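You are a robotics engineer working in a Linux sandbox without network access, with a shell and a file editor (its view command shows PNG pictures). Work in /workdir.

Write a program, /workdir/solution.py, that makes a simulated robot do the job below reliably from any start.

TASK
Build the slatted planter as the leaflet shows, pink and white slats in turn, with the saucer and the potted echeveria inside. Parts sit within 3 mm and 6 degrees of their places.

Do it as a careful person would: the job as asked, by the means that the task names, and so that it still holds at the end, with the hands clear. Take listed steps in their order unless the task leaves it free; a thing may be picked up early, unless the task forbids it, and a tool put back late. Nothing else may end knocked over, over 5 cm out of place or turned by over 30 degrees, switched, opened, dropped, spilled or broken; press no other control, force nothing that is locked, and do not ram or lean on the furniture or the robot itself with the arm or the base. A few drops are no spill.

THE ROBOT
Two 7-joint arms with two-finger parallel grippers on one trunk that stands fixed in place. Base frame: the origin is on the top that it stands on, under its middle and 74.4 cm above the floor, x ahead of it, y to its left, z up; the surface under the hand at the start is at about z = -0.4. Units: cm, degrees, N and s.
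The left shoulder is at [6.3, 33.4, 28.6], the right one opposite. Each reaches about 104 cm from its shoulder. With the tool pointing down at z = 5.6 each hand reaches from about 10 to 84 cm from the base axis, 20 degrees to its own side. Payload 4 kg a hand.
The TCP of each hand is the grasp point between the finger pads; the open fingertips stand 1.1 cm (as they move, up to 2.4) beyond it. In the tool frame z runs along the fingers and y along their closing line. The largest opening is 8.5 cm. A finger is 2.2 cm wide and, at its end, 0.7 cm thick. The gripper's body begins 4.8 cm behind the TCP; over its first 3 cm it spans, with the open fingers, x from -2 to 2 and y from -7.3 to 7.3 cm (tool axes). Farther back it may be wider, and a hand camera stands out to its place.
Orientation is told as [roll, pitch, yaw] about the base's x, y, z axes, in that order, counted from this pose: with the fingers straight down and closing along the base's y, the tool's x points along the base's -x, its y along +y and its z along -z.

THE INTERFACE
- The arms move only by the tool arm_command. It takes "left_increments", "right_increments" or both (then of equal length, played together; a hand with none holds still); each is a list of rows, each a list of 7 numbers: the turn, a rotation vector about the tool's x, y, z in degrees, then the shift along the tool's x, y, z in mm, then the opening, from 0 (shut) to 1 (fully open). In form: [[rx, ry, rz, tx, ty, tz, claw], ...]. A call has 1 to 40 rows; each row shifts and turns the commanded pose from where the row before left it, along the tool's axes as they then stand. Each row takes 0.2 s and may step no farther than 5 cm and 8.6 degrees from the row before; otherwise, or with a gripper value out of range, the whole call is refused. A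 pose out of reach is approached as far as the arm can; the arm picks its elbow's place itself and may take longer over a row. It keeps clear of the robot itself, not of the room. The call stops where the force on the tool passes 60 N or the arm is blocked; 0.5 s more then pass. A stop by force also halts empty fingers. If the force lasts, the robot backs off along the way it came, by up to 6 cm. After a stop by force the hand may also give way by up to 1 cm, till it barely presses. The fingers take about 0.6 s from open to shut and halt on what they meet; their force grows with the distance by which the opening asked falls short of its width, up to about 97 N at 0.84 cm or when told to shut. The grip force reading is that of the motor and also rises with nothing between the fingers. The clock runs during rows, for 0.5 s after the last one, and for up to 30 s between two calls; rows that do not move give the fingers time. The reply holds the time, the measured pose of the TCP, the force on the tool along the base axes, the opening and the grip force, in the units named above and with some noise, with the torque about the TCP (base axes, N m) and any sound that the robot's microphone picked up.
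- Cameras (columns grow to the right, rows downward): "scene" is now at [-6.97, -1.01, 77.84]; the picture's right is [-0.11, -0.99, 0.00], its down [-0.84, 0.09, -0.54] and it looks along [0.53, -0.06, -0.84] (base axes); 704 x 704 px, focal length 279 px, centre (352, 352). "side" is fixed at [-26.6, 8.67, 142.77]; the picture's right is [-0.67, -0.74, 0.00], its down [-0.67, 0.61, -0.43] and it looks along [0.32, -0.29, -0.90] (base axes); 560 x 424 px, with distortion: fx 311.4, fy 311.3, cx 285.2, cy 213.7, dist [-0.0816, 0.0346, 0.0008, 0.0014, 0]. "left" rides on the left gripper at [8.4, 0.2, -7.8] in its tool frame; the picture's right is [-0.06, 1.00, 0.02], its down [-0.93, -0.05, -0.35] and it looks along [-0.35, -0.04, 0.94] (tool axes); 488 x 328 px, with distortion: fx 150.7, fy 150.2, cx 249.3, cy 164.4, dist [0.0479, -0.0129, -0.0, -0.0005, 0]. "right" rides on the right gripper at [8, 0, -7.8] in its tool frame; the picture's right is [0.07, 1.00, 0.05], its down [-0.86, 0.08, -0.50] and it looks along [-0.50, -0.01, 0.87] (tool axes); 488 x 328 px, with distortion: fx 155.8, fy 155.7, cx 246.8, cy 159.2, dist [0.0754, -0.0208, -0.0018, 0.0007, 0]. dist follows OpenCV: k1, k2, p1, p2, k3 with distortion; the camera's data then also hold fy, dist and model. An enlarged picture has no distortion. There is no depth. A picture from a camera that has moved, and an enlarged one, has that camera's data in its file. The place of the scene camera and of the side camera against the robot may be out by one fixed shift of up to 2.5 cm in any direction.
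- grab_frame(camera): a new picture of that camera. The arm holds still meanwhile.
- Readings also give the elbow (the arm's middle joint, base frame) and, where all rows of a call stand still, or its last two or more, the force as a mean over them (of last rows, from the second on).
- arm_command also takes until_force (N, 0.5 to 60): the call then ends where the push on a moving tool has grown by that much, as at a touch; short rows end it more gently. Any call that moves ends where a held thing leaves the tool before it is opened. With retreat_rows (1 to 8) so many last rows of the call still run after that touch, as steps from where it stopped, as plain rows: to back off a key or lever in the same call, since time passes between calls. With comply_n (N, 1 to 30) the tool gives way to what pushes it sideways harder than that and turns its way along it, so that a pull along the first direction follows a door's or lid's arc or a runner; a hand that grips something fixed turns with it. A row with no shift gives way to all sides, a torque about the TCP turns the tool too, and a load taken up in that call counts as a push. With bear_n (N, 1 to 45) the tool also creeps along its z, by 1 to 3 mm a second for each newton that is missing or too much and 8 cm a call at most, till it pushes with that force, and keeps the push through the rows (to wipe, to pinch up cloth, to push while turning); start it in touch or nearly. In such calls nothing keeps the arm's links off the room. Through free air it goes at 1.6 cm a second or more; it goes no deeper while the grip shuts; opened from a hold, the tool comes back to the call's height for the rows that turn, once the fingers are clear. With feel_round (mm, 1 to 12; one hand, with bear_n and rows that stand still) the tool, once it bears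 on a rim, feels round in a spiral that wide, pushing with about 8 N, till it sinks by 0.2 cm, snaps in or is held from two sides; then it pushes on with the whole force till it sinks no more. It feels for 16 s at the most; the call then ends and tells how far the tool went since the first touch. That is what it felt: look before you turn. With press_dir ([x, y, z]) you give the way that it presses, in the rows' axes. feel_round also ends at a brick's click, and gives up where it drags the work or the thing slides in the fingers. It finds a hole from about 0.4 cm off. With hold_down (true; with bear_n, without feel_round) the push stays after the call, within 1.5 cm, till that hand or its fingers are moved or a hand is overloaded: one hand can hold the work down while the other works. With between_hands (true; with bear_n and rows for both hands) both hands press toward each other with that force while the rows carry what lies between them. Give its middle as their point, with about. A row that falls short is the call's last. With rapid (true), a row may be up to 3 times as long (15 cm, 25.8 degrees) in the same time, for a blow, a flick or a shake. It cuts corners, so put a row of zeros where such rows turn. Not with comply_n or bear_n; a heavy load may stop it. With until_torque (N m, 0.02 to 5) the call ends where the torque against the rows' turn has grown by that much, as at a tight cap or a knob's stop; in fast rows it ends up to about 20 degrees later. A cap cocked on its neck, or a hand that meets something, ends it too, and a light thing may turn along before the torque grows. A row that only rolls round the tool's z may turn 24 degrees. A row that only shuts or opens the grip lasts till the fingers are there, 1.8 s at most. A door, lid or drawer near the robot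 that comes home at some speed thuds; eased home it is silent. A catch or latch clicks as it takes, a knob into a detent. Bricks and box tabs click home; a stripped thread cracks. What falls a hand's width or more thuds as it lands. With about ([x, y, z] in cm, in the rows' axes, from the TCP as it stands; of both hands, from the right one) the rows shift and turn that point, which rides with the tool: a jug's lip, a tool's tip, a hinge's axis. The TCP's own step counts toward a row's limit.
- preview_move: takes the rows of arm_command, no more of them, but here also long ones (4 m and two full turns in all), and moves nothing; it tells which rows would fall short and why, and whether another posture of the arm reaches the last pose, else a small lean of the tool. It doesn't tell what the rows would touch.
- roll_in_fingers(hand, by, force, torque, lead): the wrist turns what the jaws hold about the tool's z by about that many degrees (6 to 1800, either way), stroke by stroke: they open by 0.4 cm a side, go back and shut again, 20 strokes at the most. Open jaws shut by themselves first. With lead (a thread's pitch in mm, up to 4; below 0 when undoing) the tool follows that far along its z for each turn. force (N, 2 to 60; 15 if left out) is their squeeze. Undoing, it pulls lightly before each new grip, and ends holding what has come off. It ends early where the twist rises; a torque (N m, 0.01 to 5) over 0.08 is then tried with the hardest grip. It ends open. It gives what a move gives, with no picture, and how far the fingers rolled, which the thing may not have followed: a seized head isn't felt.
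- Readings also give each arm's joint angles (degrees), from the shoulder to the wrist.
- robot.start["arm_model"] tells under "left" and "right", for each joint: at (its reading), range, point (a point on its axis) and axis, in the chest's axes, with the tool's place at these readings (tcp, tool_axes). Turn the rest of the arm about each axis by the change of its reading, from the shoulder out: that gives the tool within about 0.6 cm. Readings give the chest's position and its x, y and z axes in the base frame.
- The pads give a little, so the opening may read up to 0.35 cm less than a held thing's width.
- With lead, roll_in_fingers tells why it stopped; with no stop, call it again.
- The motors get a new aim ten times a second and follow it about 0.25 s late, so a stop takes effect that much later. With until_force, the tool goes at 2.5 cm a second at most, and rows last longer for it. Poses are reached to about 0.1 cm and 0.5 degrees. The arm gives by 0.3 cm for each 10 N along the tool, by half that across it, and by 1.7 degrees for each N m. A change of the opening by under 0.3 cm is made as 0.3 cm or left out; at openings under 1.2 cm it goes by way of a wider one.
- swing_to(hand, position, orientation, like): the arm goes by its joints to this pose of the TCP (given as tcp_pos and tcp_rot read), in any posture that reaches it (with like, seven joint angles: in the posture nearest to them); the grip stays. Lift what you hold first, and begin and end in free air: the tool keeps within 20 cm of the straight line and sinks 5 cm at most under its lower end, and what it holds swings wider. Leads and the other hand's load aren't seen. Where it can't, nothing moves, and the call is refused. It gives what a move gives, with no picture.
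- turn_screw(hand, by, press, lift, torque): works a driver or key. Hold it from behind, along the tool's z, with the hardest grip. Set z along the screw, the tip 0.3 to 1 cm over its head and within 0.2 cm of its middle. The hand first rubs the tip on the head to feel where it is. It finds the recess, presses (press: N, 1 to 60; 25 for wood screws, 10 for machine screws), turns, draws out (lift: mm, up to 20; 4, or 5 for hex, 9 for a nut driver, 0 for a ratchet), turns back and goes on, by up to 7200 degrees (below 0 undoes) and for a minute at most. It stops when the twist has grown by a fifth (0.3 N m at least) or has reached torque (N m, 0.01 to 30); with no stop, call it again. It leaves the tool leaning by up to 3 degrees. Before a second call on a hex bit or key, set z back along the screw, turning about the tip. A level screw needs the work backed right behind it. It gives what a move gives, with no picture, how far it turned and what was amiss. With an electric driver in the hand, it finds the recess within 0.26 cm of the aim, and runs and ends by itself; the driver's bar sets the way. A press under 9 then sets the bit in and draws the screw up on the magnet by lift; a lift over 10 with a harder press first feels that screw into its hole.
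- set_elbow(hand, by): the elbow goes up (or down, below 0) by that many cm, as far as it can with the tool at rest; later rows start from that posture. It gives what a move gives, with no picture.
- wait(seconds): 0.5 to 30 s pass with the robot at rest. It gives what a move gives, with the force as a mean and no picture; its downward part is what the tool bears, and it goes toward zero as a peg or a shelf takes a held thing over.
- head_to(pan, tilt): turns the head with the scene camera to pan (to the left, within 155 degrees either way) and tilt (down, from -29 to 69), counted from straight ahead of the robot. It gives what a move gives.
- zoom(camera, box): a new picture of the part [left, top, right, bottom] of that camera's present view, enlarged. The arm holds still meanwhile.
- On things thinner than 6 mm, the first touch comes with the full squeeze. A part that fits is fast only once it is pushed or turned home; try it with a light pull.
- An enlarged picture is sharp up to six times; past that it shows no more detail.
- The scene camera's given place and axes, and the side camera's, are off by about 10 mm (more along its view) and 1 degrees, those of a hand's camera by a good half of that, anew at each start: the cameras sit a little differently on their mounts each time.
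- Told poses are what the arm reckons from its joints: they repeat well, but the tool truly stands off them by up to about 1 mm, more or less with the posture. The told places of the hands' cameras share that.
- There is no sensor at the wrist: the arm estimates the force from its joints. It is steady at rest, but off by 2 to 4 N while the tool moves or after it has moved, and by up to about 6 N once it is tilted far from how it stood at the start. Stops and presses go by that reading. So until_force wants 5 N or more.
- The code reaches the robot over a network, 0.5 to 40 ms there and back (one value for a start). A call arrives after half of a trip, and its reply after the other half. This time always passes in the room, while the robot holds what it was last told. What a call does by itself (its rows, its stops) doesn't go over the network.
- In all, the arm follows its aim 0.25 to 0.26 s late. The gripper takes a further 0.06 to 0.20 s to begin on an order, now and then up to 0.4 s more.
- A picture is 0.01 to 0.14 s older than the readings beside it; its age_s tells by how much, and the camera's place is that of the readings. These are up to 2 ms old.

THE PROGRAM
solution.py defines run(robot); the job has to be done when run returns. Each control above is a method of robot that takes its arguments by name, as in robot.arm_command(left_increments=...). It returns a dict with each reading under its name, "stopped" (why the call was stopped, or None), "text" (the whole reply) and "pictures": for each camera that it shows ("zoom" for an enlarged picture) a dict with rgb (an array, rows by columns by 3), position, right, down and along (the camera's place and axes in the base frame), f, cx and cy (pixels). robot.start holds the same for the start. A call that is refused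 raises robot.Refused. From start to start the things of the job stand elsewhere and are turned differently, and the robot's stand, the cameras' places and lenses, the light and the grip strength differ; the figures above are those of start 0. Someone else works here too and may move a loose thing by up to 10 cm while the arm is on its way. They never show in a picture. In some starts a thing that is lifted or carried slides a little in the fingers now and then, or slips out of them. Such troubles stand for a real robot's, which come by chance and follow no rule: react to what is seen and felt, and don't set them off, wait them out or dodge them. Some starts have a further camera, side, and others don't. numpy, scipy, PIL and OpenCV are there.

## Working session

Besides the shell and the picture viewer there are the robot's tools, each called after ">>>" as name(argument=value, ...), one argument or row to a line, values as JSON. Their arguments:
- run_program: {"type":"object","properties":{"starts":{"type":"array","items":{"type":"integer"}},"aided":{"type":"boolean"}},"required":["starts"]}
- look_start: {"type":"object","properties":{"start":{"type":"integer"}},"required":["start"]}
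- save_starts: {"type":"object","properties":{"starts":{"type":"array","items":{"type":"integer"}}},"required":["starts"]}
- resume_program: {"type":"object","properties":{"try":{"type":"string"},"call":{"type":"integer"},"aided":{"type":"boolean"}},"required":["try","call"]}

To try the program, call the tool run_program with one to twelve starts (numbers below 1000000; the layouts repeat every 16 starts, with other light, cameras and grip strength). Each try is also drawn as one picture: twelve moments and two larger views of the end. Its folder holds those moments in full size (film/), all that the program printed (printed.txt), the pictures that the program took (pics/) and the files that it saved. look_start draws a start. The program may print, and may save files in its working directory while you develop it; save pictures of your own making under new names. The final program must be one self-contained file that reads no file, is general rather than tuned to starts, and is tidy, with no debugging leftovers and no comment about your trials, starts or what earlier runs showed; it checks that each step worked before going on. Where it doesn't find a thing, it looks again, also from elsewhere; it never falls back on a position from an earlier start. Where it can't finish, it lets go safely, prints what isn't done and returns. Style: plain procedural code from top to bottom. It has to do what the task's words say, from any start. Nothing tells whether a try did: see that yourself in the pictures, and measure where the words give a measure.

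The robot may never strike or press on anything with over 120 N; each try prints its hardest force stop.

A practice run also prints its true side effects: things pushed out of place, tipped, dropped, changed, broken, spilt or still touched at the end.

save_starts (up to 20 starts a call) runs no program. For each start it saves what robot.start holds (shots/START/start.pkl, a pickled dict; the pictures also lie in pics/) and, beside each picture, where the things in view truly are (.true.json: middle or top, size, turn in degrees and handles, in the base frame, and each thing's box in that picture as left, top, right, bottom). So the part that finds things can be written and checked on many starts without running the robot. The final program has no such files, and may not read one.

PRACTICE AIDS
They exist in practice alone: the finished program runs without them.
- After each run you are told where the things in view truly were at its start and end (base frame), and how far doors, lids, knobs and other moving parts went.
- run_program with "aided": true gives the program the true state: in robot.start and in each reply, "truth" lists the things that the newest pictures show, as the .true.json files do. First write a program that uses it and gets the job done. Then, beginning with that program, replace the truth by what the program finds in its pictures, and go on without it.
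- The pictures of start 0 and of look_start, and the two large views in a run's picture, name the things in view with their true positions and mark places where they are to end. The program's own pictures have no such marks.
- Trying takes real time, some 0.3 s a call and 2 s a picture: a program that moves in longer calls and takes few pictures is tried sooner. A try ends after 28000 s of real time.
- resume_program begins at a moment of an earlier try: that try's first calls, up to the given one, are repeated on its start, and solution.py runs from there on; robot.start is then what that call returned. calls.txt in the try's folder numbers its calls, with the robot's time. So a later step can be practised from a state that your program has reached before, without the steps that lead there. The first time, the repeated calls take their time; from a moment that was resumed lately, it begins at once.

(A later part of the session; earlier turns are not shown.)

```bash
cd /workdir/dev && wc -l p1.py p2.py p3.py p4.py hook.py && cat mk.sh && cat p1.py
```

```text
  283 p1.py
  212 p2.py
  387 p3.py
  481 p4.py
   79 hook.py
 1442 total
#!/bin/bash
# mk.sh [extra dev files]: builds solution.py
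cd /workdir/dev; cat p1.py p2.py p3.py p4.py "$@" > ../solution.py; python -c "exec(open('/workdir/solution.py').read())" && wc -l ../solution.py
"""Builds the slatted planter: saucer, pink slats, white slats, top ring, potted echeveria.

Lengths are in cm and angles in degrees. A pose is a 4 x 4 matrix in the base frame.
Parts are found by fitting edge models of them to enlarged pictures.
"""
from itertools import product

import cv2
import numpy as np
from scipy.optimize import least_squares
from scipy.spatial import cKDTree
from scipy.spatial.transform import Rotation

# Proportions of the kit. Its true size is measured at each start.
PLATE_R, BASE_H, BASE_BORE, BASE_DEPTH = 5.05, 1.7, 3.045, 1.0
RING_H, RING_BORE = 1.0, 3.036
SLOT_R, BASE_SLOT, RING_SLOT = 3.913, (1.745, 0.593), (1.783, 0.625)
SLAT_W, SLAT_T, SLAT_L = 2.55, 0.577, 6.78
TENON_W, TENON_L, CHAMFER_W, CHAMFER_L = 1.715, 1.04, 0.188, 0.32
RACK_L, RACK_W, RACK_H, RACK_PITCH = 17.0, 2.83, 1.4, 4.01
SAUCER_R, SAUCER_BORE, SAUCER_H, SAUCER_FLOOR = 2.8, 2.52, 2.1, 0.3
POT_R, POT_BORE, POT_COLLAR, POT_NECK, POT_FOOT, POT_H, PLANT_H = 2.706, 2.39, 1.73, 2.52, 1.96, 8.1, 2.3
BOARD_L, BOARD_W, BOARD_H, BOARD_BACK = 80.0, 29.5, 0.9, 3.8

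# Each colour's hue, the hue's leeway and its least strength, in log(red / green) and log(blue / green)
# against the board.
HUES = {'wood': (-54, 22, 0.27), 'pink': (8, 26, 0.25), 'blue': (125, 35, 0.18), 'clay': (-33, 16, 0.42)}

FULL_OPENING = 8.5
CRUISE = 14.5  # an empty hand travels this high over the board
TOUCH = 8  # the push, in N, that counts as a touch
SURE = 0.5  # the share of a model's edges that has to show in the pictures

SIDE = {'left': 1, 'right': -1}
OTHER = {'left': 'right', 'right': 'left'}
X, Y, Z = np.eye(3)
inv = np.linalg.inv
norm = np.linalg.norm


# ---------------------------------------------------------------- geometry

def shift(*offset):
    pose = np.eye(4)
    pose[:3, 3] = np.ravel(offset)
    return pose


def turn(vector):
    """The pose that turns by a rotation vector."""
    pose = np.eye(4)
    pose[:3, :3] = cv2.Rodrigues(np.radians(np.array(vector, float)))[0]
    return pose


def pointing_down(position, yaw):
    return shift(position) @ turn(Z * yaw) @ turn(Y * 180)


def yaw_of(tool):
    return heading(tool[:, 1]) - 90


def turn_of(pose):
    return Rotation.from_matrix(pose[:3, :3]).as_rotvec(degrees=True)


def nudged(pose, offset, vector=(0, 0, 0)):
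    """The pose shifted, and turned about its own origin, along the base axes."""
    return shift(pose[:3, 3] + offset) @ turn(vector) @ shift(-pose[:3, 3]) @ pose


def gap(pose, goal):
    """The shift and the turn that lead from one pose to another, as six numbers."""
    return np.r_[goal[:3, 3] - pose[:3, 3], turn_of(goal @ inv(pose))]


def carry(pose, points):
    return np.asarray(points, float) @ pose[:3, :3].T + pose[:3, 3]


def unit(vectors):
    return vectors / np.maximum(norm(vectors, axis=-1, keepdims=True), 1e-9)


def wrap(angle, period=360):
    return (angle + period / 2) % period - period / 2


def heading(vector):
    return np.degrees(np.arctan2(vector[1], vector[0]))


def between(a, b):
    return np.degrees(np.arccos(np.clip(unit(a) @ unit(b), -1, 1)))


def swing(a, b):
    """The shortest rotation vector that takes direction a to direction b."""
    return unit(np.cross(a, b)) * between(a, b)


def circle(radius, z, count=32, phase=0.0):
    angles = (np.arange(count) + phase) * 2 * np.pi / count
    return np.c_[radius * np.cos(angles), radius * np.sin(angles), np.full(count, float(z))]


def grid(*axes):
    return np.stack(np.meshgrid(*axes, indexing='ij'), -1).reshape(-1, len(axes)).astype(float)


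def steps(reach, step):
    count = int(round(reach / step))
    return np.arange(-count, count + 1) * step


# ---------------------------------------------------------------- models of the parts
# An edge sample is a row of: point, tangent, the normals of its two faces, and a flag
# that it shows only as an outline. A box is a pair of its pose and its half sizes.

def edge(a, b, face1, face2, count, outline=False):
    a, b = np.array(a, float), np.array(b, float)
    points = a + np.outer((np.arange(count) + 0.75) / (count + 0.5), b - a)
    return np.c_[points, np.tile(np.r_[unit(b - a), face1, face2, outline], (count, 1))]


def rim(corners, count, face=Z, hole=False, outline=False):
    """The edges round a level face, or round a hole in it; corners run anticlockwise."""
    return np.vstack([edge(a, b, face, unit(np.cross(b - a, Z)) * (-1 if hole else 1), count, outline)
                      for a, b in zip(corners, np.roll(corners, -1, 0))])


def flanks(top, bottom, count, outline=False):
    """The upright edges of a prism or cone."""
    faces = unit(np.cross(np.roll(top, -1, 0) - top, top - bottom))
    return np.vstack([edge(a, b, f, g, count, outline)
                      for a, b, f, g in zip(top, bottom, faces, np.roll(faces, 1, 0))])


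def oblong(length, width, z):
    return np.array([[x * length / 2, y * width / 2, z] for x, y in ((1, 1), (-1, 1), (-1, -1), (1, -1))])


def box(low, high, pose=np.eye(4)):
    low, high = np.array(low, float), np.array(high, float)
    return pose @ shift((low + high) / 2), abs(high - low) / 2


def round_wall(inner, outer, bottom, top, count=8):
    half = outer * np.tan(np.pi / count)
    return [box((inner, -half, bottom), (outer, half, top), turn(Z * 360 * k / count)) for k in range(count)]


def slot_frame(k, scale):
    """Slot k in the frame of the base or ring; its x runs along the slot."""
    return turn(Z * 45 * k) @ shift(SLOT_R * scale, 0, 0) @ turn(Z * 90)


def plate_model(height, bore, slot):
    top = circle(PLATE_R / np.cos(np.pi / 8), 0, 8, 0.5)
    edges = [rim(top, 10, outline=True), rim(circle(bore, 0, 64), 1, hole=True)]
    edges += [rim(carry(slot_frame(k, 1), oblong(*slot, 0)), 4, hole=True) for k in range(8)]
    paint = np.vstack([circle(4.65, 0, 16), circle(3.4, 0, 8, 0.5)])
    return edges, round_wall(bore, PLATE_R, -height, 0), paint


def slat_model():
    end, shoulder = SLAT_L / 2, SLAT_L / 2 - TENON_L
    edges = [flanks(oblong(SLAT_W, SLAT_T, shoulder), oblong(SLAT_W, SLAT_T, -shoulder), 12)]
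    for way in (1, -1):
        root, neck = oblong(TENON_W, SLAT_T, way * shoulder), oblong(TENON_W, SLAT_T, way * (end - CHAMFER_L))
        tip = oblong(TENON_W - 2 * CHAMFER_W, SLAT_T - 2 * CHAMFER_W, way * end)
        outer = oblong(SLAT_W, SLAT_T, way * shoulder)
        walls = np.array([Y, -X, -Y, X])
        slopes = unit(walls * CHAMFER_L + way * Z * CHAMFER_W)
        for i, j in ((0, 1), (1, 2), (2, 3), (3, 0)):
            edges += [edge(tip[i], tip[j], way * Z, slopes[i], 2 if i % 2 else 5),
                      edge(neck[i], neck[j], walls[i], slopes[i], 3 if i % 2 else 5),
                      edge(root[j], neck[j], walls[i], walls[j], 2),
                      edge(root[i], outer[i], way * Z, Y * np.sign(root[i, 1]), 2)]
            if i % 2:
                edges.append(edge(outer[i], outer[j], way * Z, walls[i], 4))
    body, tenons = np.array([SLAT_W / 2, SLAT_T / 2, shoulder]), np.array([TENON_W / 2, SLAT_T / 2, end - CHAMFER_L])
    paint = np.vstack([grid([-0.95, 0, 0.95], [0], steps(2, 1)), grid([-0.5, 0.5], [0], [-3, 3])])
    return edges, [box(-body, body), box(-tenons, tenons)], paint


def rack_model():
    solid = box((-RACK_L / 2, -RACK_W / 2, -RACK_H), (RACK_L / 2, RACK_W / 2, 0))
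    return [rim(oblong(RACK_L, RACK_W, 0), 16)], [solid], grid(steps(8, 2), [-0.9, 0.9], [0])


def saucer_model():
    top, bottom = circle(SAUCER_R, -0.05, 64), circle(SAUCER_R, SAUCER_FLOOR - SAUCER_H, 64)
    edges = [rim(top, 1), rim(circle(SAUCER_BORE, -0.05, 64), 1, hole=True),
             rim(bottom, 1, -Z, outline=True), flanks(top, bottom, 4, True)]
    boxes = round_wall(SAUCER_BORE, SAUCER_R - 0.08, -SAUCER_H, -0.05, 12)
    boxes += round_wall(0, SAUCER_BORE, -SAUCER_H, SAUCER_FLOOR - SAUCER_H)
    return edges, boxes, np.vstack([circle(2.55, 0, 16), circle(2.0, 0, 8)])


def pot_model():
    top, collar = circle(POT_R, -0.03, 64), circle(POT_R, -POT_COLLAR, 64)
    neck, foot = circle(POT_NECK, -POT_COLLAR, 64), circle(POT_FOOT, -POT_H, 64)
    edges = [rim(top, 1, outline=True), rim(circle(POT_BORE, -0.03, 64), 1, hole=True, outline=True),
             rim(collar, 1, -Z, outline=True), rim(foot, 1, -Z, outline=True),
             flanks(top, collar, 3, True), flanks(neck, foot, 12, True)]
    boxes = round_wall(0, POT_R - 0.1, -POT_COLLAR, -0.1, 12) + round_wall(0, 1.9, 0, PLANT_H - 0.7)
    for share in (0, 1 / 3, 2 / 3):
        low = -POT_H + share * (POT_H - POT_COLLAR)
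        boxes += round_wall(0, 0.92 * (POT_FOOT + share * (POT_NECK - POT_FOOT)), low, -POT_COLLAR)
    boxes.append(box((-0.9, -0.9, 0), (0.9, 0.9, PLANT_H)))
    return edges, boxes, np.vstack([circle(2.5, -0.6, 12), circle(2.0, -5, 12), circle(1.6, -7.5, 16)])


def skin(boxes, spacing=0.45):
    """Points that cover the faces of the boxes."""
    points = []
    for pose, half in boxes:
        inside = grid(*[np.linspace(-h, h, int(2 * h / spacing) + 2) for h in half])
        points.append(carry(pose, inside[(abs(inside) > half - 1e-6).any(1)]))
    points = np.vstack(points)
    return points[np.unique(np.round(points / (spacing / 2)), axis=0, return_index=True)[1]]


def placed(pose, boxes):
    return [(pose @ own, half) for own, half in boxes]


def joined(members):
    """One model out of pairs of a model and its pose."""
    edges = [np.c_[carry(pose, model['edges'][:, :3]), model['edges'][:, 3:12] @ np.kron(np.eye(3), pose[:3, :3].T),
                   model['edges'][:, 12]] for model, pose in members]
    return {'edges': np.vstack(edges), 'boxes': sum((placed(pose, model['boxes']) for model, pose in members), []),
            'skin': np.vstack([carry(pose, model['skin']) for model, pose in members])}


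def rack_places(scale):
    """The poses of the four slats in a rack's frame."""
    return [shift(k * RACK_PITCH * scale, 0, (SLAT_L / 2 - BASE_DEPTH) * scale) for k in (-1.5, -0.5, 0.5, 1.5)]


def make_models(scale):
    shapes = {'base': plate_model(BASE_H, BASE_BORE, BASE_SLOT), 'ring': plate_model(RING_H, RING_BORE, RING_SLOT),
              'slat': slat_model(), 'rack': rack_model(), 'saucer': saucer_model(), 'pot': pot_model()}
    models = {}
    for kind, (edges, boxes, paint) in shapes.items():
        edges = np.vstack(edges)
        edges[:, :3] *= scale
        boxes = [(nudged(pose, pose[:3, 3] * (scale - 1)), half * scale) for pose, half in boxes]
        models[kind] = {'edges': edges, 'boxes': boxes, 'paint': paint * scale, 'skin': skin(boxes)}
    models['base']['paint'] = np.vstack([models['base']['paint'], circle(1.4, 0, 16)])
    models['full rack'] = joined([(models['rack'], np.eye(4))] + [(models['slat'], p) for p in rack_places(scale)])
    return models


def bounds(model):
    """The box round a model."""
    return box(model['skin'].min(0), model['skin'].max(0))


def fingertip(opening):
    """How far the fingertips stand beyond the TCP; they swing on links as they open."""
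    return np.sqrt(5.8 ** 2 - (opening / 2 - 0.6) ** 2) - 3.41


def gripper_boxes(opening):
    """The gripper's body and fingers in the tool frame."""
    tip, pad = fingertip(opening), opening / 2
    boxes = [box((-2, -7.3, -10), (2, 7.3, -6.3)), box((-2, -5.4 - 0.45 * pad, -6.3), (2, 5.4 + 0.45 * pad, -4.8))]
    for way in (1, -1):
        boxes += [box((-1.1, way * pad, tip - 3.8), (1.1, way * (pad + 0.72), tip)),
                  box((-0.75, way * pad, tip - 3.8), (0.75, way * (pad + 1.1), tip - 0.5)),
                  box((-0.75, way * pad, tip - 3.8), (0.75, way * (pad + 1.5), tip - 1.1)),
                  box((-1.9, way * pad, -4.8), (1.9, way * (pad + 3.2), tip - 3.8))]
    return boxes


def hand_boxes(opening):
    """The gripper with the wrist and the camera."""
    return gripper_boxes(opening) + [box((-4.6, -4.6, -30), (4.6, 4.6, -7.8)), box((3, -2.5, -13), (11.5, 2.5, -6.5))]
```

```bash
cd /workdir/dev && cat p2.py
```

```text
# ---------------------------------------------------------------- fitting models to pictures

def make_view(picture, pose, board):
    """A picture with its camera's pose, its colour slopes and the board's colour in that camera."""
    image = np.log(cv2.GaussianBlur(picture['rgb'].astype(np.float32), (0, 0), 1.0) + 15)
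    return {'image': image, 'pose': pose, 'f': picture['f'], 'board': board, 'hides': [],
            'centre': np.array([picture['cx'], picture['cy']]) - 0.5,
            'slopes': [cv2.Sobel(image, cv2.CV_32F, dx, 1 - dx, scale=1 / 8) for dx in (1, 0)]}


def project(view, points):
    local = (points - view['pose'][:3, 3]) @ view['pose'][:3, :3]
    return view['centre'] + view['f'] * local[..., :2] / np.maximum(local[..., 2:], 0.1)


def on_level(view, pixels, height):
    """Where the pixels' rays come down to this height."""
    flat = (pixels - view['centre']) / view['f']
    rays = np.concatenate([flat, np.ones_like(flat[..., :1])], -1) @ view['pose'][:3, :3].T
    return view['pose'][:3, 3] + rays * (height - view['pose'][2, 3]) / np.minimum(rays[..., 2:], -1e-3)


def in_frame(view, pixels, margin=3):
    return ((pixels >= margin) & (pixels < np.array(view['image'].shape[1::-1]) - margin)).all(-1)


def pixels_per_cm(view, point):
    return view['f'] / max(3.0, (point - view['pose'][:3, 3]) @ view['pose'][:3, 2])


def pick(image, pixels):
    """The image's values at the nearest pixels."""
    spots = np.clip(np.rint(pixels).astype(int), 0, np.array(image.shape[1::-1]) - 1)
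    return image[spots[..., 1], spots[..., 0]]


def colour_map(view, colour):
    """How well each pixel matches the colour, from 0 to 1."""
    shade = view['image'] - view['board']
    red, blue = shade[..., 0] - shade[..., 1], shade[..., 2] - shade[..., 1]
    strength = np.hypot(red, blue)
    if colour == 'white':
        tests = (red - blue - 0.03) / 0.06, (0.32 - strength) / 0.08, (shade.mean(-1) + 0.35) / 0.2
        return np.clip(np.min(tests, 0), 0, 1)
    hue, leeway, least = HUES[colour]
    off = abs(wrap(heading((red, blue)) - hue))
    return np.clip(2.5 - 2 * off / leeway, 0, 1) * np.clip(3 * strength / least - 2.5, 0, 1)


def hidden(eye, points, boxes):
    """Which of the points lie behind one of the boxes, as seen from the eye."""
    if not boxes or not len(points):
        return np.zeros(len(points), bool)
    poses = np.array([pose for pose, _ in boxes])
    halves = np.array([half for _, half in boxes])[:, None] - 0.02
    origins = (points[None] - poses[:, None, :3, 3]) @ poses[:, :3, :3]
    rays = unit(eye - points)[None] @ poses[:, :3, :3] + 1e-9
    a, b = (-halves - origins) / rays, (halves - origins) / rays
    enter, leave = np.minimum(a, b).max(2), np.maximum(a, b).min(2)
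    return ((enter < leave) & (leave > 0.15) & (leave < norm(eye - points, axis=1))).any(0)


def visible_edges(view, model, pose, others):
    edges = model['edges']
    eye = carry(inv(pose), view['pose'][:3, 3])
    sight = unit(eye - edges[:, :3])
    front1, front2 = (sight * edges[:, 6:9]).sum(1) > 0, (sight * edges[:, 9:12]).sum(1) > 0
    edges = edges[np.where(edges[:, 12] > 0, front1 != front2, front1 | front2)]
    edges = edges[~hidden(eye, edges[:, :3], model['boxes'])]
    points = carry(pose, edges[:, :3])
    return edges[in_frame(view, project(view, points)) & ~hidden(view['pose'][:3, 3], points, others + view['hides'])]


def edges_in_picture(view, edges, pose):
    """The samples' places in the room and in the picture, and the edges' normals in the picture."""
    points = carry(pose, edges[:, :3])
    pixels = project(view, points)
    along = unit(project(view, carry(pose, edges[:, :3] + 0.01 * edges[:, 3:6])) - pixels)
    return points, pixels, along[:, ::-1] * (1, -1)


def nearest_edges(view, pixels, normals, reach):
    """How far along each normal the picture shows an edge, and how clearly (0 to 1)."""
    offsets = steps(reach + 1, 1)
    along = normals[:, ::-1] * (1, -1)
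    slope_x = slope_y = 0
    for aside in (-2, 0, 2):
        spots = (pixels[:, None] + offsets[:, None] * normals[:, None] + aside * along[:, None]).astype(np.float32)
        slope_x = slope_x + cv2.remap(view['slopes'][0], spots, None, cv2.INTER_LINEAR) / 3
        slope_y = slope_y + cv2.remap(view['slopes'][1], spots, None, cv2.INTER_LINEAR) / 3
    across = norm(slope_x * normals[:, None, :1] + slope_y * normals[:, None, 1:], axis=2)
    askew = norm(slope_x * along[:, None, :1] + slope_y * along[:, None, 1:], axis=2)[:, 1:-1]
    before, middle, after = across[:, :-2], across[:, 1:-1], across[:, 2:]
    clear = ((middle >= before) & (middle > after) & (middle > 0.01) & (middle > 1.7 * askew)) * middle / (middle + 0.03)
    best = np.arange(len(pixels)), np.argmax(clear * np.exp(-(offsets[1:-1] / reach) ** 2), 1)
    fraction = (before[best] - after[best]) / np.minimum(2 * (before[best] + after[best] - 2 * middle[best]), -1e-9)
    return offsets[1:-1][best[1]] + np.clip(fraction, -0.5, 0.5), clear[best]


def fit(views, model, pose, spread, others=(), reach=0.25, expected=None):
    """Refines a pose by the pictures' edges; gives it and the share of the model's edges that are seen there.

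    spread tells how far the pose may lie from the expected one: three shifts and three turns.
    """
    expected = pose if expected is None else expected
    stiffness = 1 / np.array(spread, float) ** 2
    share = 0.0
    for step, part in enumerate((1, 1, 0.7, 0.5, 0.35, 0.25, 0.2, 0.2)):
        if step in (0, 3):
            seen = [visible_edges(view, model, pose, list(others)) for view in views]
        matrix, pull, hits = np.diag(stiffness), stiffness * gap(pose, expected), []
        for view, edges in zip(views, seen):
            if not len(edges):
                continue
            points, pixels, normals = edges_in_picture(view, edges, pose)
            density = pixels_per_cm(view, pose[:3, 3])
            window = max(2.5, 0.06 * density, reach * part * density)
            misses, clear = nearest_edges(view, pixels, normals, window)
            rates = np.stack([((project(view, points + 0.01 * axis) - pixels) * normals).sum(1) * 100
                              for axis in (X, Y, Z)], 1)
            rates = np.c_[rates, np.radians(np.cross(points - pose[:3, 3], rates))]
            weights = clear / (1 + (misses / (0.4 * window)) ** 2) / (0.8 * window) ** 2
            matrix += rates.T @ (rates * weights[:, None])
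            pull += rates.T @ (weights * misses)
            hits.append((clear > 0) & (abs(misses) < max(1.3, 0.035 * density)))
        if not hits:
            return pose, 0.0
        change = np.linalg.solve(matrix, pull)
        pose = nudged(pose, change[:3], change[3:])
        hits = np.concatenate(hits)
        share = hits.sum() / max(len(hits), 25)
    return pose, share


def edge_maps(view, slack):
    """For eight directions, how near each pixel is to an edge that faces that way."""
    size = max(1, int(round(slack)))
    if size not in view:
        slope_x, slope_y = view['slopes']
        across = [norm(slope_x * np.cos(a) + slope_y * np.sin(a), axis=2) for a in np.arange(8) * np.pi / 8]
        disc = cv2.getStructuringElement(cv2.MORPH_ELLIPSE, (size | 1, size | 1))
        maps = [np.maximum(across[k] - across[k - 4] - 0.005, 0) for k in range(8)]
        view[size] = np.array([cv2.GaussianBlur(cv2.dilate(m / (m + 0.03), disc), (0, 0), size / 2) for m in maps],
                              np.float32)
    return view[size]


def search(views, model, poses, offsets, slack, colour=None, others=(), keep=3):
    """Tries the poses at all the offsets; gives the best few that differ from each other."""
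    scores = np.zeros((len(poses), len(offsets)))
    for view in views:
        maps = edge_maps(view, slack * pixels_per_cm(view, poses[0][:3, 3]))
        paint = colour_map(view, colour) if colour else None
        for row, pose in zip(scores, poses):
            edges = visible_edges(view, model, pose, list(others))
            points, _, normals = edges_in_picture(view, edges[::1 + len(edges) // 160], pose)
            ways = np.rint(np.arctan2(normals[:, 1], normals[:, 0]) * 8 / np.pi).astype(int) % 8
            pixels = project(view, points + offsets[:, None])
            spots = np.clip(np.rint(pixels).astype(int), 0, np.array(maps.shape[:0:-1]) - 1)
            row += (maps[ways, spots[..., 1], spots[..., 0]] * in_frame(view, pixels)).sum(1) / max(len(points), 25)
            if colour:
                row += 0.4 * pick(paint, project(view, carry(pose, model['paint']) + offsets[:, None])).mean(1)
    found = []
    for index in np.argsort(-scores, axis=None)[:300]:
        pose = shift(offsets[index % len(offsets)]) @ poses[index // len(offsets)]
        if all(norm(gap(pose, other) * (1, 1, 1, 0.05, 0.05, 0.05)) > 2.1 * slack for other in found):
            found.append(pose)
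            if len(found) == keep:
                break
    return found


def colour_share(views, model, pose, colour, others=()):
    """The share of the part's visible surface that has the colour."""
    values = []
    for view in views:
        points = carry(pose, model['paint'])
        pixels = project(view, points)
        pixels = pixels[in_frame(view, pixels) & ~hidden(view['pose'][:3, 3], points, list(others) + view['hides'])]
        values += list(colour_map({'image': pick(view['image'], pixels), 'board': view['board']}, colour))
    return np.mean(values) if values else 0.0


def colour_spots(view, model, colour, height, count):
    """The places on the table where an upright part best matches the picture's colours."""
    places = grid(np.arange(8, 66, 0.5), np.arange(-56, 56, 0.5), [height])
    pixels = project(view, model['paint'] + places[:, None])
    scores = (pick(cv2.blur(colour_map(view, colour), (3, 3)), pixels) * in_frame(view, pixels)).mean(1)
    spots = []
    while len(spots) < count and scores.max() > 0.2:
        spots.append(places[np.argmax(scores)])
        scores[norm(places - spots[-1], axis=1) < 5] = 0
    return spots


def solve_mount(cameras, sightings):
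    """From sightings of the base at scale 1: the camera's error on its mount, the base's pose and the kit's scale."""
    first = cameras[0] @ sightings[0]

    def unpack(v):
        return shift(v[:3]) @ turn(v[3:6]), shift(v[6:9]) @ turn(Z * v[9]), v[10]

    def misfit(v):
        error, base, scale = unpack(v)
        rows = [gap(base, camera @ error @ nudged(seen, seen[:3, 3] * (scale - 1))) / (0.03, 0.03, 0.04, 0.25, 0.25, 0.12)
                for camera, seen in zip(cameras, sightings)]
        return np.r_[np.ravel(rows), v[:3] / 1.2, v[3:6] / 0.6]

    result = least_squares(misfit, np.r_[np.zeros(6), first[:3, 3], heading(first[:, 0]), 1], loss='soft_l1')
    return (*unpack(result.x), np.sqrt(np.mean(result.fun ** 2)))
```

```bash
cd /workdir/dev && cat p3.py
```

```text
# ---------------------------------------------------------------- what stands where
# A part is a dict of its kind, colour and pose; once it is built in, its seat is its pose in the base's frame.

def model_of(job, part):
    return job['models'][part['kind']]


def middle_of(job, part):
    return (part['pose'] @ bounds(model_of(job, part))[0])[:3, 3]


def radius_of(job, part):
    return bounds(model_of(job, part))[1].max()


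def board_level(job):
    return job['base']['pose'][2, 3] - BASE_H * job['scale']


def off_board(job, points):
    """How far the points lie outside the board's outline."""
    local = carry(inv(job['base']['pose']), points)[..., :2] / job['scale']
    return (abs(local - (BOARD_BACK, 0)) - (BOARD_W / 2, BOARD_L / 2)).max(-1)


def within_fence(job, points):
    """Whether the points are on the board, or on the strip of table at its sides and in front of it."""
    return np.minimum(off_board(job, points), off_board(job, points + 9 * job['base']['pose'][:3, 0])) < 3


def floor_under(job, points):
    return board_level(job) - BOARD_H * (off_board(job, points) > 0.4)


def boxes_near(job, point, skip):
    """The boxes of the other parts that may hide this place from a camera."""
    return [solid for part in job['parts'] if part is not skip and norm(part['pose'][:2, 3] - point[:2]) < 16
            for solid in placed(part['pose'], model_of(job, part)['boxes'])]


def obstacles(job, skip):
    """Points on the other parts, and on a fence that keeps the hand off whatever stands round the board."""
    back, side = (BOARD_BACK + BOARD_W / 2) * job['scale'] + 1, BOARD_L / 2 * job['scale'] + 4
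    slope = grid([back], steps(side, 1.5), np.arange(0, 28, 1.2))
    slope[:, 0] += 0.65 * slope[:, 2]
    walls = grid(steps(30, 1.5), [-side, side], np.arange(0, 17, 1.5))
    fence = carry(job['base']['pose'], np.vstack([slope, walls]) - Z * BASE_H)
    return np.vstack([fence] + [carry(part['pose'], model_of(job, part)['skin'])
                                for part in job['parts'] if part is not skip])


def clearance(job, boxes, points):
    """How far the boxes stay from the points, up to 3 cm; 0 where they touch one or the table."""
    least = 3.0
    for pose, half in boxes:
        corners = carry(pose, grid(*[(-1, 1)] * 3) * half)
        if (corners[:, 2] < floor_under(job, corners) + 0.06).any():
            return 0.0
        near = points[((points > corners.min(0) - least) & (points < corners.max(0) + least)).all(1)]
        beyond = abs((near - pose[:3, 3]) @ pose[:3, :3]) - half
        least = norm(np.maximum(beyond, 0), axis=1).min(initial=least)
    return least


# ---------------------------------------------------------------- moving the arms

def tool_pose(job, hand):
    pose = shift(job['now'][hand + '_tcp_pos'])
    pose[:3, :3] = Rotation.from_euler('xyz', job['now'][hand + '_tcp_rot'], degrees=True).as_matrix()
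    return pose @ turn(Y * 180)


def posture(job, hand, pose):
    """With the elbow up at this pose: the wrist's distance from the shoulder, its bend and its roll."""
    shoulder, upper_arm, forearm, tool = job['arms'][hand]
    wrist = pose[:3, 3] - tool * pose[:3, 2] - shoulder
    span, way = norm(wrist), unit(wrist)
    along = min(upper_arm, (upper_arm ** 2 - forearm ** 2 + span ** 2) / (2 * span))
    elbow = way * along + unit(Z - way[2] * way) * np.sqrt(upper_arm ** 2 - along ** 2)
    direction = (wrist - elbow) @ pose[:3, :3]
    return span, between(direction, Z), -heading(direction)


def strain(job, hand, pose):
    """How awkward the pose is for this arm; infinite near the limits of its joints."""
    span, bend, roll = posture(job, hand, pose)
    if not (25.3 < span < 71 and 14 < bend < 108 and abs(roll) < 140):
        return np.inf
    return (roll / 140) ** 2 + 2 * (span / 71) ** 4


def easy_yaw(job, hand, point):
    """A yaw that leaves the wrist of a hand over this point room to roll both ways."""
    return heading(point - job['arms'][hand][0]) + 140 * SIDE[hand]


def route(job, hand, start, goal, stride):
    """Poses along a straight line; the wrist rolls the way that keeps it within its range."""
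    offset, lean = goal[:3, 3] - start[:3, 3], swing(start[:3, 2], goal[:3, 2])
    roll = posture(job, hand, goal)[2] - posture(job, hand, start)[2]
    roll += wrap(heading((inv(turn(lean) @ start) @ goal)[:, 0]) - roll)
    count = int(max(norm(offset) / stride, np.hypot(norm(lean), roll) / 8)) + 1
    return [nudged(start, offset * t, lean * t) @ turn(Z * roll * t) for t in np.arange(1, count + 1) / count]


def move(job, hand, *goals, stride=4.0, rest=0, **options):
    """Leads the hand through the goals; tells whether it got there."""
    poses = [job['aim'][hand]]
    for goal in goals:
        poses += route(job, hand, poses[-1], goal, stride)
    poses += poses[-1:] * rest
    rows = [np.r_[turn_of(step), 10 * step[:3, 3], job['opening'][hand] / FULL_OPENING].round(6).tolist()
            for step in inv(poses[:-1]) @ poses[1:]]
    job['parked'].discard(hand)
    for first in range(0, len(rows), 40):
        job['now'] = job['robot'].arm_command(**{hand + '_increments': rows[first:first + 40]}, **options)
        job['aim'][hand] = poses[min(first + 40, len(rows))]
        short = gap(job['aim'][hand], tool_pose(job, hand))
        if job['now']['stopped'] or norm(short[:3]) > 1.2 or norm(short[3:]) > 4:
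            job['aim'][hand] = tool_pose(job, hand)
            return False
    return True


def settle(job, hand, goal, stride=2.5):
    """Moves to the goal and takes out what the readings say is left."""
    arrived = move(job, hand, goal, stride=stride, rest=1)
    for _ in range(2):
        left = gap(tool_pose(job, hand), goal)
        if not arrived or (norm(left[:3]) < 0.04 and norm(left[3:]) < 0.3):
            break
        job['aim'][hand] = tool_pose(job, hand)
        arrived = move(job, hand, goal, rest=1)
    return arrived


def set_opening(job, hand, opening):
    job['opening'][hand] = float(np.clip(opening, 0, FULL_OPENING))
    move(job, hand, rest=2)


def at_height(pose, height):
    return nudged(pose, Z * (height - pose[2, 3]))


def cruise_to(job, hand, goal):
    """Takes an empty hand up, and across to a goal that is clear of the parts, with the other arm out of the way."""
    park(job, OTHER[hand])
    start, height = job['aim'][hand], board_level(job) + CRUISE
    ascent = [at_height(start, height)] if start[2, 3] < height - 0.5 else []
    return move(job, hand, *ascent, goal, rest=1)


def park(job, hand):
    """Takes the hand up and out to its own side, with the elbow up."""
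    if hand in job['parked']:
        return
    start, side = job['aim'][hand], SIDE[hand]
    if start[2, 3] < 26:
        move(job, hand, at_height(start, 28))
    position = job['arms'][hand][0] + (24, 22 * side, 0)
    for like in ({'like': [-42, 10, 0, 110, 0, 60, 75]}, {}):
        try:
            job['now'] = job['robot'].swing_to(hand=hand, position=position.tolist(), orientation=[0, 0, 145 * side],
                                               **like)
            job['aim'][hand] = tool_pose(job, hand)
            break
        except job['robot'].Refused:
            move(job, hand, nudged(job['aim'][hand], position + (10, -10 * side, 4) - job['aim'][hand][:3, 3]))
    job['parked'].add(hand)


# ---------------------------------------------------------------- looking

def camera_pose(picture):
    pose = shift(picture['position'])
    pose[:3, :3] = Rotation.from_matrix(np.c_[picture['right'], picture['down'], picture['along']]).as_matrix()
    return pose


def look(job, camera, point, radius):
    """An enlarged view of what lies within the radius of the point."""
    lens = job['lenses'][camera]
    holder = tool_pose(job, camera) if camera in SIDE else np.eye(4)
    local = carry(inv(holder @ job['mounts'][camera] @ job['errors'][camera]), point)
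    size, density = np.array(lens['rgb'].shape[1::-1]), lens['f'] / max(local[2], 3)
    half = size * np.clip(radius * density / size[1], 1 / 12, 1 / 2)
    middle = np.clip((lens['cx'], lens['cy']) + density * local[:2], half, size - half)
    frame = np.rint(np.r_[middle - half, middle + half]).astype(int).tolist()
    picture = job['robot'].zoom(camera=camera, box=frame)['pictures']['zoom']
    view = make_view(picture, camera_pose(picture) @ job['errors'][camera], job['board'].get(camera))
    if camera in SIDE:
        view['hides'] = placed(holder, gripper_boxes(job['now'][camera + '_grip_width'] + 0.1))
    return view


def learn_board(job, camera, view, points):
    """Notes the board's colour in this camera, which all other colours are measured against."""
    pixels = project(view, points)
    view['board'] = job['board'][camera] = np.median(pick(view['image'], pixels[in_frame(view, pixels)]), 0)


def look_around(job, hand, point, radius, yaw, count=2):
    """Views of the point from several places above it."""
    over = pointing_down((point[0], point[1], board_level(job) + CRUISE), yaw)
    places = [over @ shift(-x, y, -z) for z in (0, 6) for x, y in ((4, 7), (4, -7), (-1, 0), (7, 0), (0, 9), (0, -9))]
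    places = [nudged(pose, Z * max(0, point[2] + 11 - over[2, 3])) for pose in places]
    places = [pose for pose in places if strain(job, hand, pose) < np.inf][:count]
    views = []
    for pose in sorted(places, key=lambda pose: norm(pose[:3, 3] - job['aim'][hand][:3, 3])):
        cruise_to(job, hand, pose)
        views.append(look(job, hand, point, radius))
    return views


def nearer_hand(job, point):
    return min(SIDE, key=lambda hand: norm(point - job['arms'][hand][0]))


def match(job, views, part, poses, offsets, slack, spread, keep=3):
    """The pose near the given ones that fits the views best, and the share of the part's edges seen there."""
    model, others = model_of(job, part), boxes_near(job, poses[0][:3, 3], part)
    best = poses[0], 0.0
    for pose in search(views, model, poses, offsets, slack, part['colour'], others, keep):
        pose, share = fit(views, model, pose, spread, others, 1.3 * slack)
        if share > best[1] and (not part['colour'] or colour_share(views, model, pose, part['colour'], others) > 0.35):
            best = pose, share
    return best


def turned_about(part, pose):
    """The pose at the yaws that look different for an upright part."""
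    return [pose @ turn(Z * yaw) for yaw in (steps(20, 5) if part['kind'] in ('base', 'ring') else [0])]


def locate(job, hand, part, yaw):
    """Measures a part about where it is believed to be; gives the views, or None if it isn't there."""
    reach = 0.6 if part['kind'] == 'slat' else 2.0
    views = look_around(job, hand, middle_of(job, part), radius_of(job, part) + reach, yaw)
    offsets = grid(steps(reach, 0.2), steps(reach, 0.2), steps(0.9, 0.45) if part['kind'] == 'ring' else [0])
    pose, share = match(job, views, part, turned_about(part, part['pose']), offsets, 0.2, (1, 1, 0.2, 0.7, 0.7, 3))
    if share < SURE:
        return None
    part['pose'] = pose
    return views


def spot_upright(job, view, part, least=0.15):
    """Looks all over a wide view for the part standing upright; tells whether it is there."""
    best = None, least
    for spot in colour_spots(view, model_of(job, part), part['colour'], part['pose'][2, 3], 6):
        if part is job['base'] or (within_fence(job, spot) and norm(spot[:2] - job['base']['pose'][:2, 3]) > 6):
            pose, share = match(job, [view], part, turned_about(part, shift(spot)),
                                grid(steps(1.5, 0.25), steps(1.5, 0.25), [0]), 0.25, (1, 1, 0.02, 0.1, 0.1, 3), 2)
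            share *= colour_share([view], model_of(job, part), pose, part['colour'])
            best = max(best, (pose, share), key=lambda entry: entry[1])
    if best[0] is not None:
        part['pose'] = best[0]
    return best[0] is not None


def measure_planter(job, views, skip):
    """Measures the base, which has some play in its cleats, together with what is built on it."""
    built = [part for part in job['parts'] if 'seat' in part and part is not skip]
    model = joined([(model_of(job, part), part['seat']) for part in built if part['kind'] not in ('saucer', 'pot')])
    others = [solid for part in job['parts'] if part is skip or part['kind'] in ('saucer', 'pot')
              for solid in placed(part['pose'], model_of(job, part)['boxes'])]
    before = job['base']['pose']
    guesses = search(views, model, [before], grid(steps(0.45, 0.15), steps(0.45, 0.15), [0]), 0.15, None, others, 1)
    pose, share = max((fit(views, model, guess, (0.2, 0.2, 0.005, 0.01, 0.01, 1), others, 0.2, before)
                       for guess in [before] + guesses), key=lambda entry: entry[1])
    if share > 0.4:
        for part in built:
            part['pose'] = pose @ part['seat']
    return share > 0.4


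# ---------------------------------------------------------------- the first survey

def begin(robot):
    """The record of the job: the robot's state, its cameras and the parts."""
    job = {'robot': robot, 'now': robot.start, 'scale': 1.0, 'models': make_models(1.0), 'parked': set(), 'board': {},
           'arms': {}, 'aim': {}, 'opening': {}, 'lenses': dict(robot.start['pictures']), 'mounts': {},
           'errors': {camera: np.eye(4) for camera in ('left', 'right', 'scene')},
           'base': {'kind': 'base', 'colour': 'wood', 'pose': shift(0, 0, BASE_H + 0.4), 'seat': np.eye(4)}}
    job['parts'] = [job['base']]
    for hand in SIDE:
        model = robot.start['arm_model'][hand]
        joints = np.array([model['point'][1], model['point'][3], model['point'][5], model['tcp']])
        job['arms'][hand] = joints[0] + robot.start['chest position'], *norm(np.diff(joints, axis=0), axis=1)
        job['aim'][hand], job['opening'][hand] = tool_pose(job, hand), FULL_OPENING
        job['mounts'][hand] = inv(job['aim'][hand]) @ camera_pose(job['lenses'][hand])
    return job


def look_from_head(job, point, radius, pan=0):
    """A view of the table from the head, with the arms out of the way."""
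    for hand in SIDE:
        park(job, hand)
    if job.get('pan') != pan:
        job['robot'].head_to(pan=pan, tilt=60)
        job['lenses']['scene'] = job['robot'].grab_frame(camera='scene')['pictures']['scene']
        job['pan'], job['mounts']['scene'] = pan, camera_pose(job['lenses']['scene'])
    return look(job, 'scene', point, radius)


def calibrate(job, hand):
    """Looks at the base from several sides to learn how the hand's camera sits, the base's pose and the kit's size."""
    model, base = make_models(1.0)['base'], job['base']['pose']
    cameras, sightings = [], []
    for yaw, pitch, distance in ((130, 0, 17), (50, 0, 9), (130, -20, 10), (130, 0, 8), (210, 0, 9)):
        aim = shift(base[:3, 3]) @ turn(Z * yaw * SIDE[hand]) @ turn(Y * (180 + pitch)) @ shift(-3, 0, -distance)
        park(job, OTHER[hand])
        move(job, hand, aim, rest=1)
        reach = 3.0 if sightings else 5.0
        view = look(job, hand, base[:3, 3], PLATE_R + reach - 1)
        offsets = grid(steps(reach, 0.2), steps(reach, 0.2), steps(1.5, 0.75))
        guesses = search([view], model, [base @ turn(Z * a) for a in (0, -3, 3)], offsets, 0.2, keep=3)
        pose, share = max((fit([view], model, guess, (1, 1, 1, 3, 3, 3), reach=0.3) for guess in guesses),
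                          key=lambda entry: entry[1])
        if share > 0.7:
            if not sightings:
                learn_board(job, hand, view, carry(pose, circle(PLATE_R + 3, -BASE_H, 96)))
            cameras.append(view['pose'])
            sightings.append(inv(view['pose']) @ pose)
            base = at_height(shift(pose[:3, 3]) @ turn(Z * heading(pose[:, 0])), base[2, 3])
    if len(sightings) < 4:
        return False
    error, base, scale, misfit = solve_mount(cameras, sightings)
    if misfit > 2.5:
        return False
    job['errors'][hand] = job['errors'][hand] @ error
    job['base']['pose'], job['scale'], job['models'] = base, scale, make_models(scale)
    return True


def find_slats(job, view):
    """Finds the two racks and the colour of each slat in them; the base's frame is set square to the racks."""
    base, slats = job['base']['pose'], []
    level = at_height(base, board_level(job) + RACK_H * job['scale'])
    offsets = grid(steps(20, 0.4), steps(36, 0.4), [0])
    for _ in range(2):
        pose, = search([view], job['models']['full rack'], [level @ turn(Z * yaw) for yaw in (45, 90, 135)], offsets,
                       0.4, keep=1)
        offsets = offsets[norm(offsets + level[:3, 3] - pose[:3, 3], axis=1) > RACK_L]
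        rack, hand = {'kind': 'full rack', 'colour': None, 'pose': pose}, nearer_hand(job, pose[:3, 3])
        views = locate(job, hand, rack, heading(pose[:, 0]) + 90)
        if not views:
            return False
        job['parts'].append({**rack, 'kind': 'rack'})
        job['base']['pose'] = base @ turn(Z * 45 * round(heading((inv(base) @ pose)[:, 0]) / 45 - 2))
        for place in rack_places(job['scale']):
            pose = rack['pose'] @ place
            pink = colour_share(views, job['models']['slat'], pose, 'pink') > 0.5
            slats.append({'kind': 'slat', 'colour': 'pink' if pink else 'white', 'pose': pose})
    job['parts'] += slats
    return sum(slat['colour'] == 'pink' for slat in slats) == 4


def survey(job):
    """Finds all the parts; gives the name of what it can't find."""
    missing = None
    for pan in (0, 12, -12):
        job['parts'] = [job['base']]
        view = look_from_head(job, 36 * X, 46, pan)
        learn_board(job, 'scene', view, 35 * X + grid(steps(12, 0.5), steps(32, 0.5), [0]))
        if not (spot_upright(job, view, job['base']) and calibrate(job, 'right') and calibrate(job, 'left')):
            missing = 'base'
            continue
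        base = job['base']['pose']
        spot_upright(job, view, job['base'])
        seen, _ = fit([view], job['models']['base'], job['base']['pose'], (2, 2, 2, 0.1, 0.1, 3))
        corrected = shift(base[:3, 3] - seen[:3, 3]) @ view['pose']
        job['errors']['scene'] = job['errors']['scene'] @ inv(view['pose']) @ corrected
        job['base']['pose'], view['pose'] = base, corrected
        missing = None if find_slats(job, view) else 'slats'
        for kind, colour, top in (('pot', 'clay', POT_H), ('saucer', 'blue', SAUCER_H), ('ring', 'wood', 1.9 * RING_H)):
            part = {'kind': kind, 'colour': colour, 'pose': shift(0, 0, board_level(job) + top * job['scale'])}
            job['parts'].append(part)
            if not spot_upright(job, view, part):
                missing = kind
            part['home'] = part['pose']
        if not missing:
            break
    return missing
```

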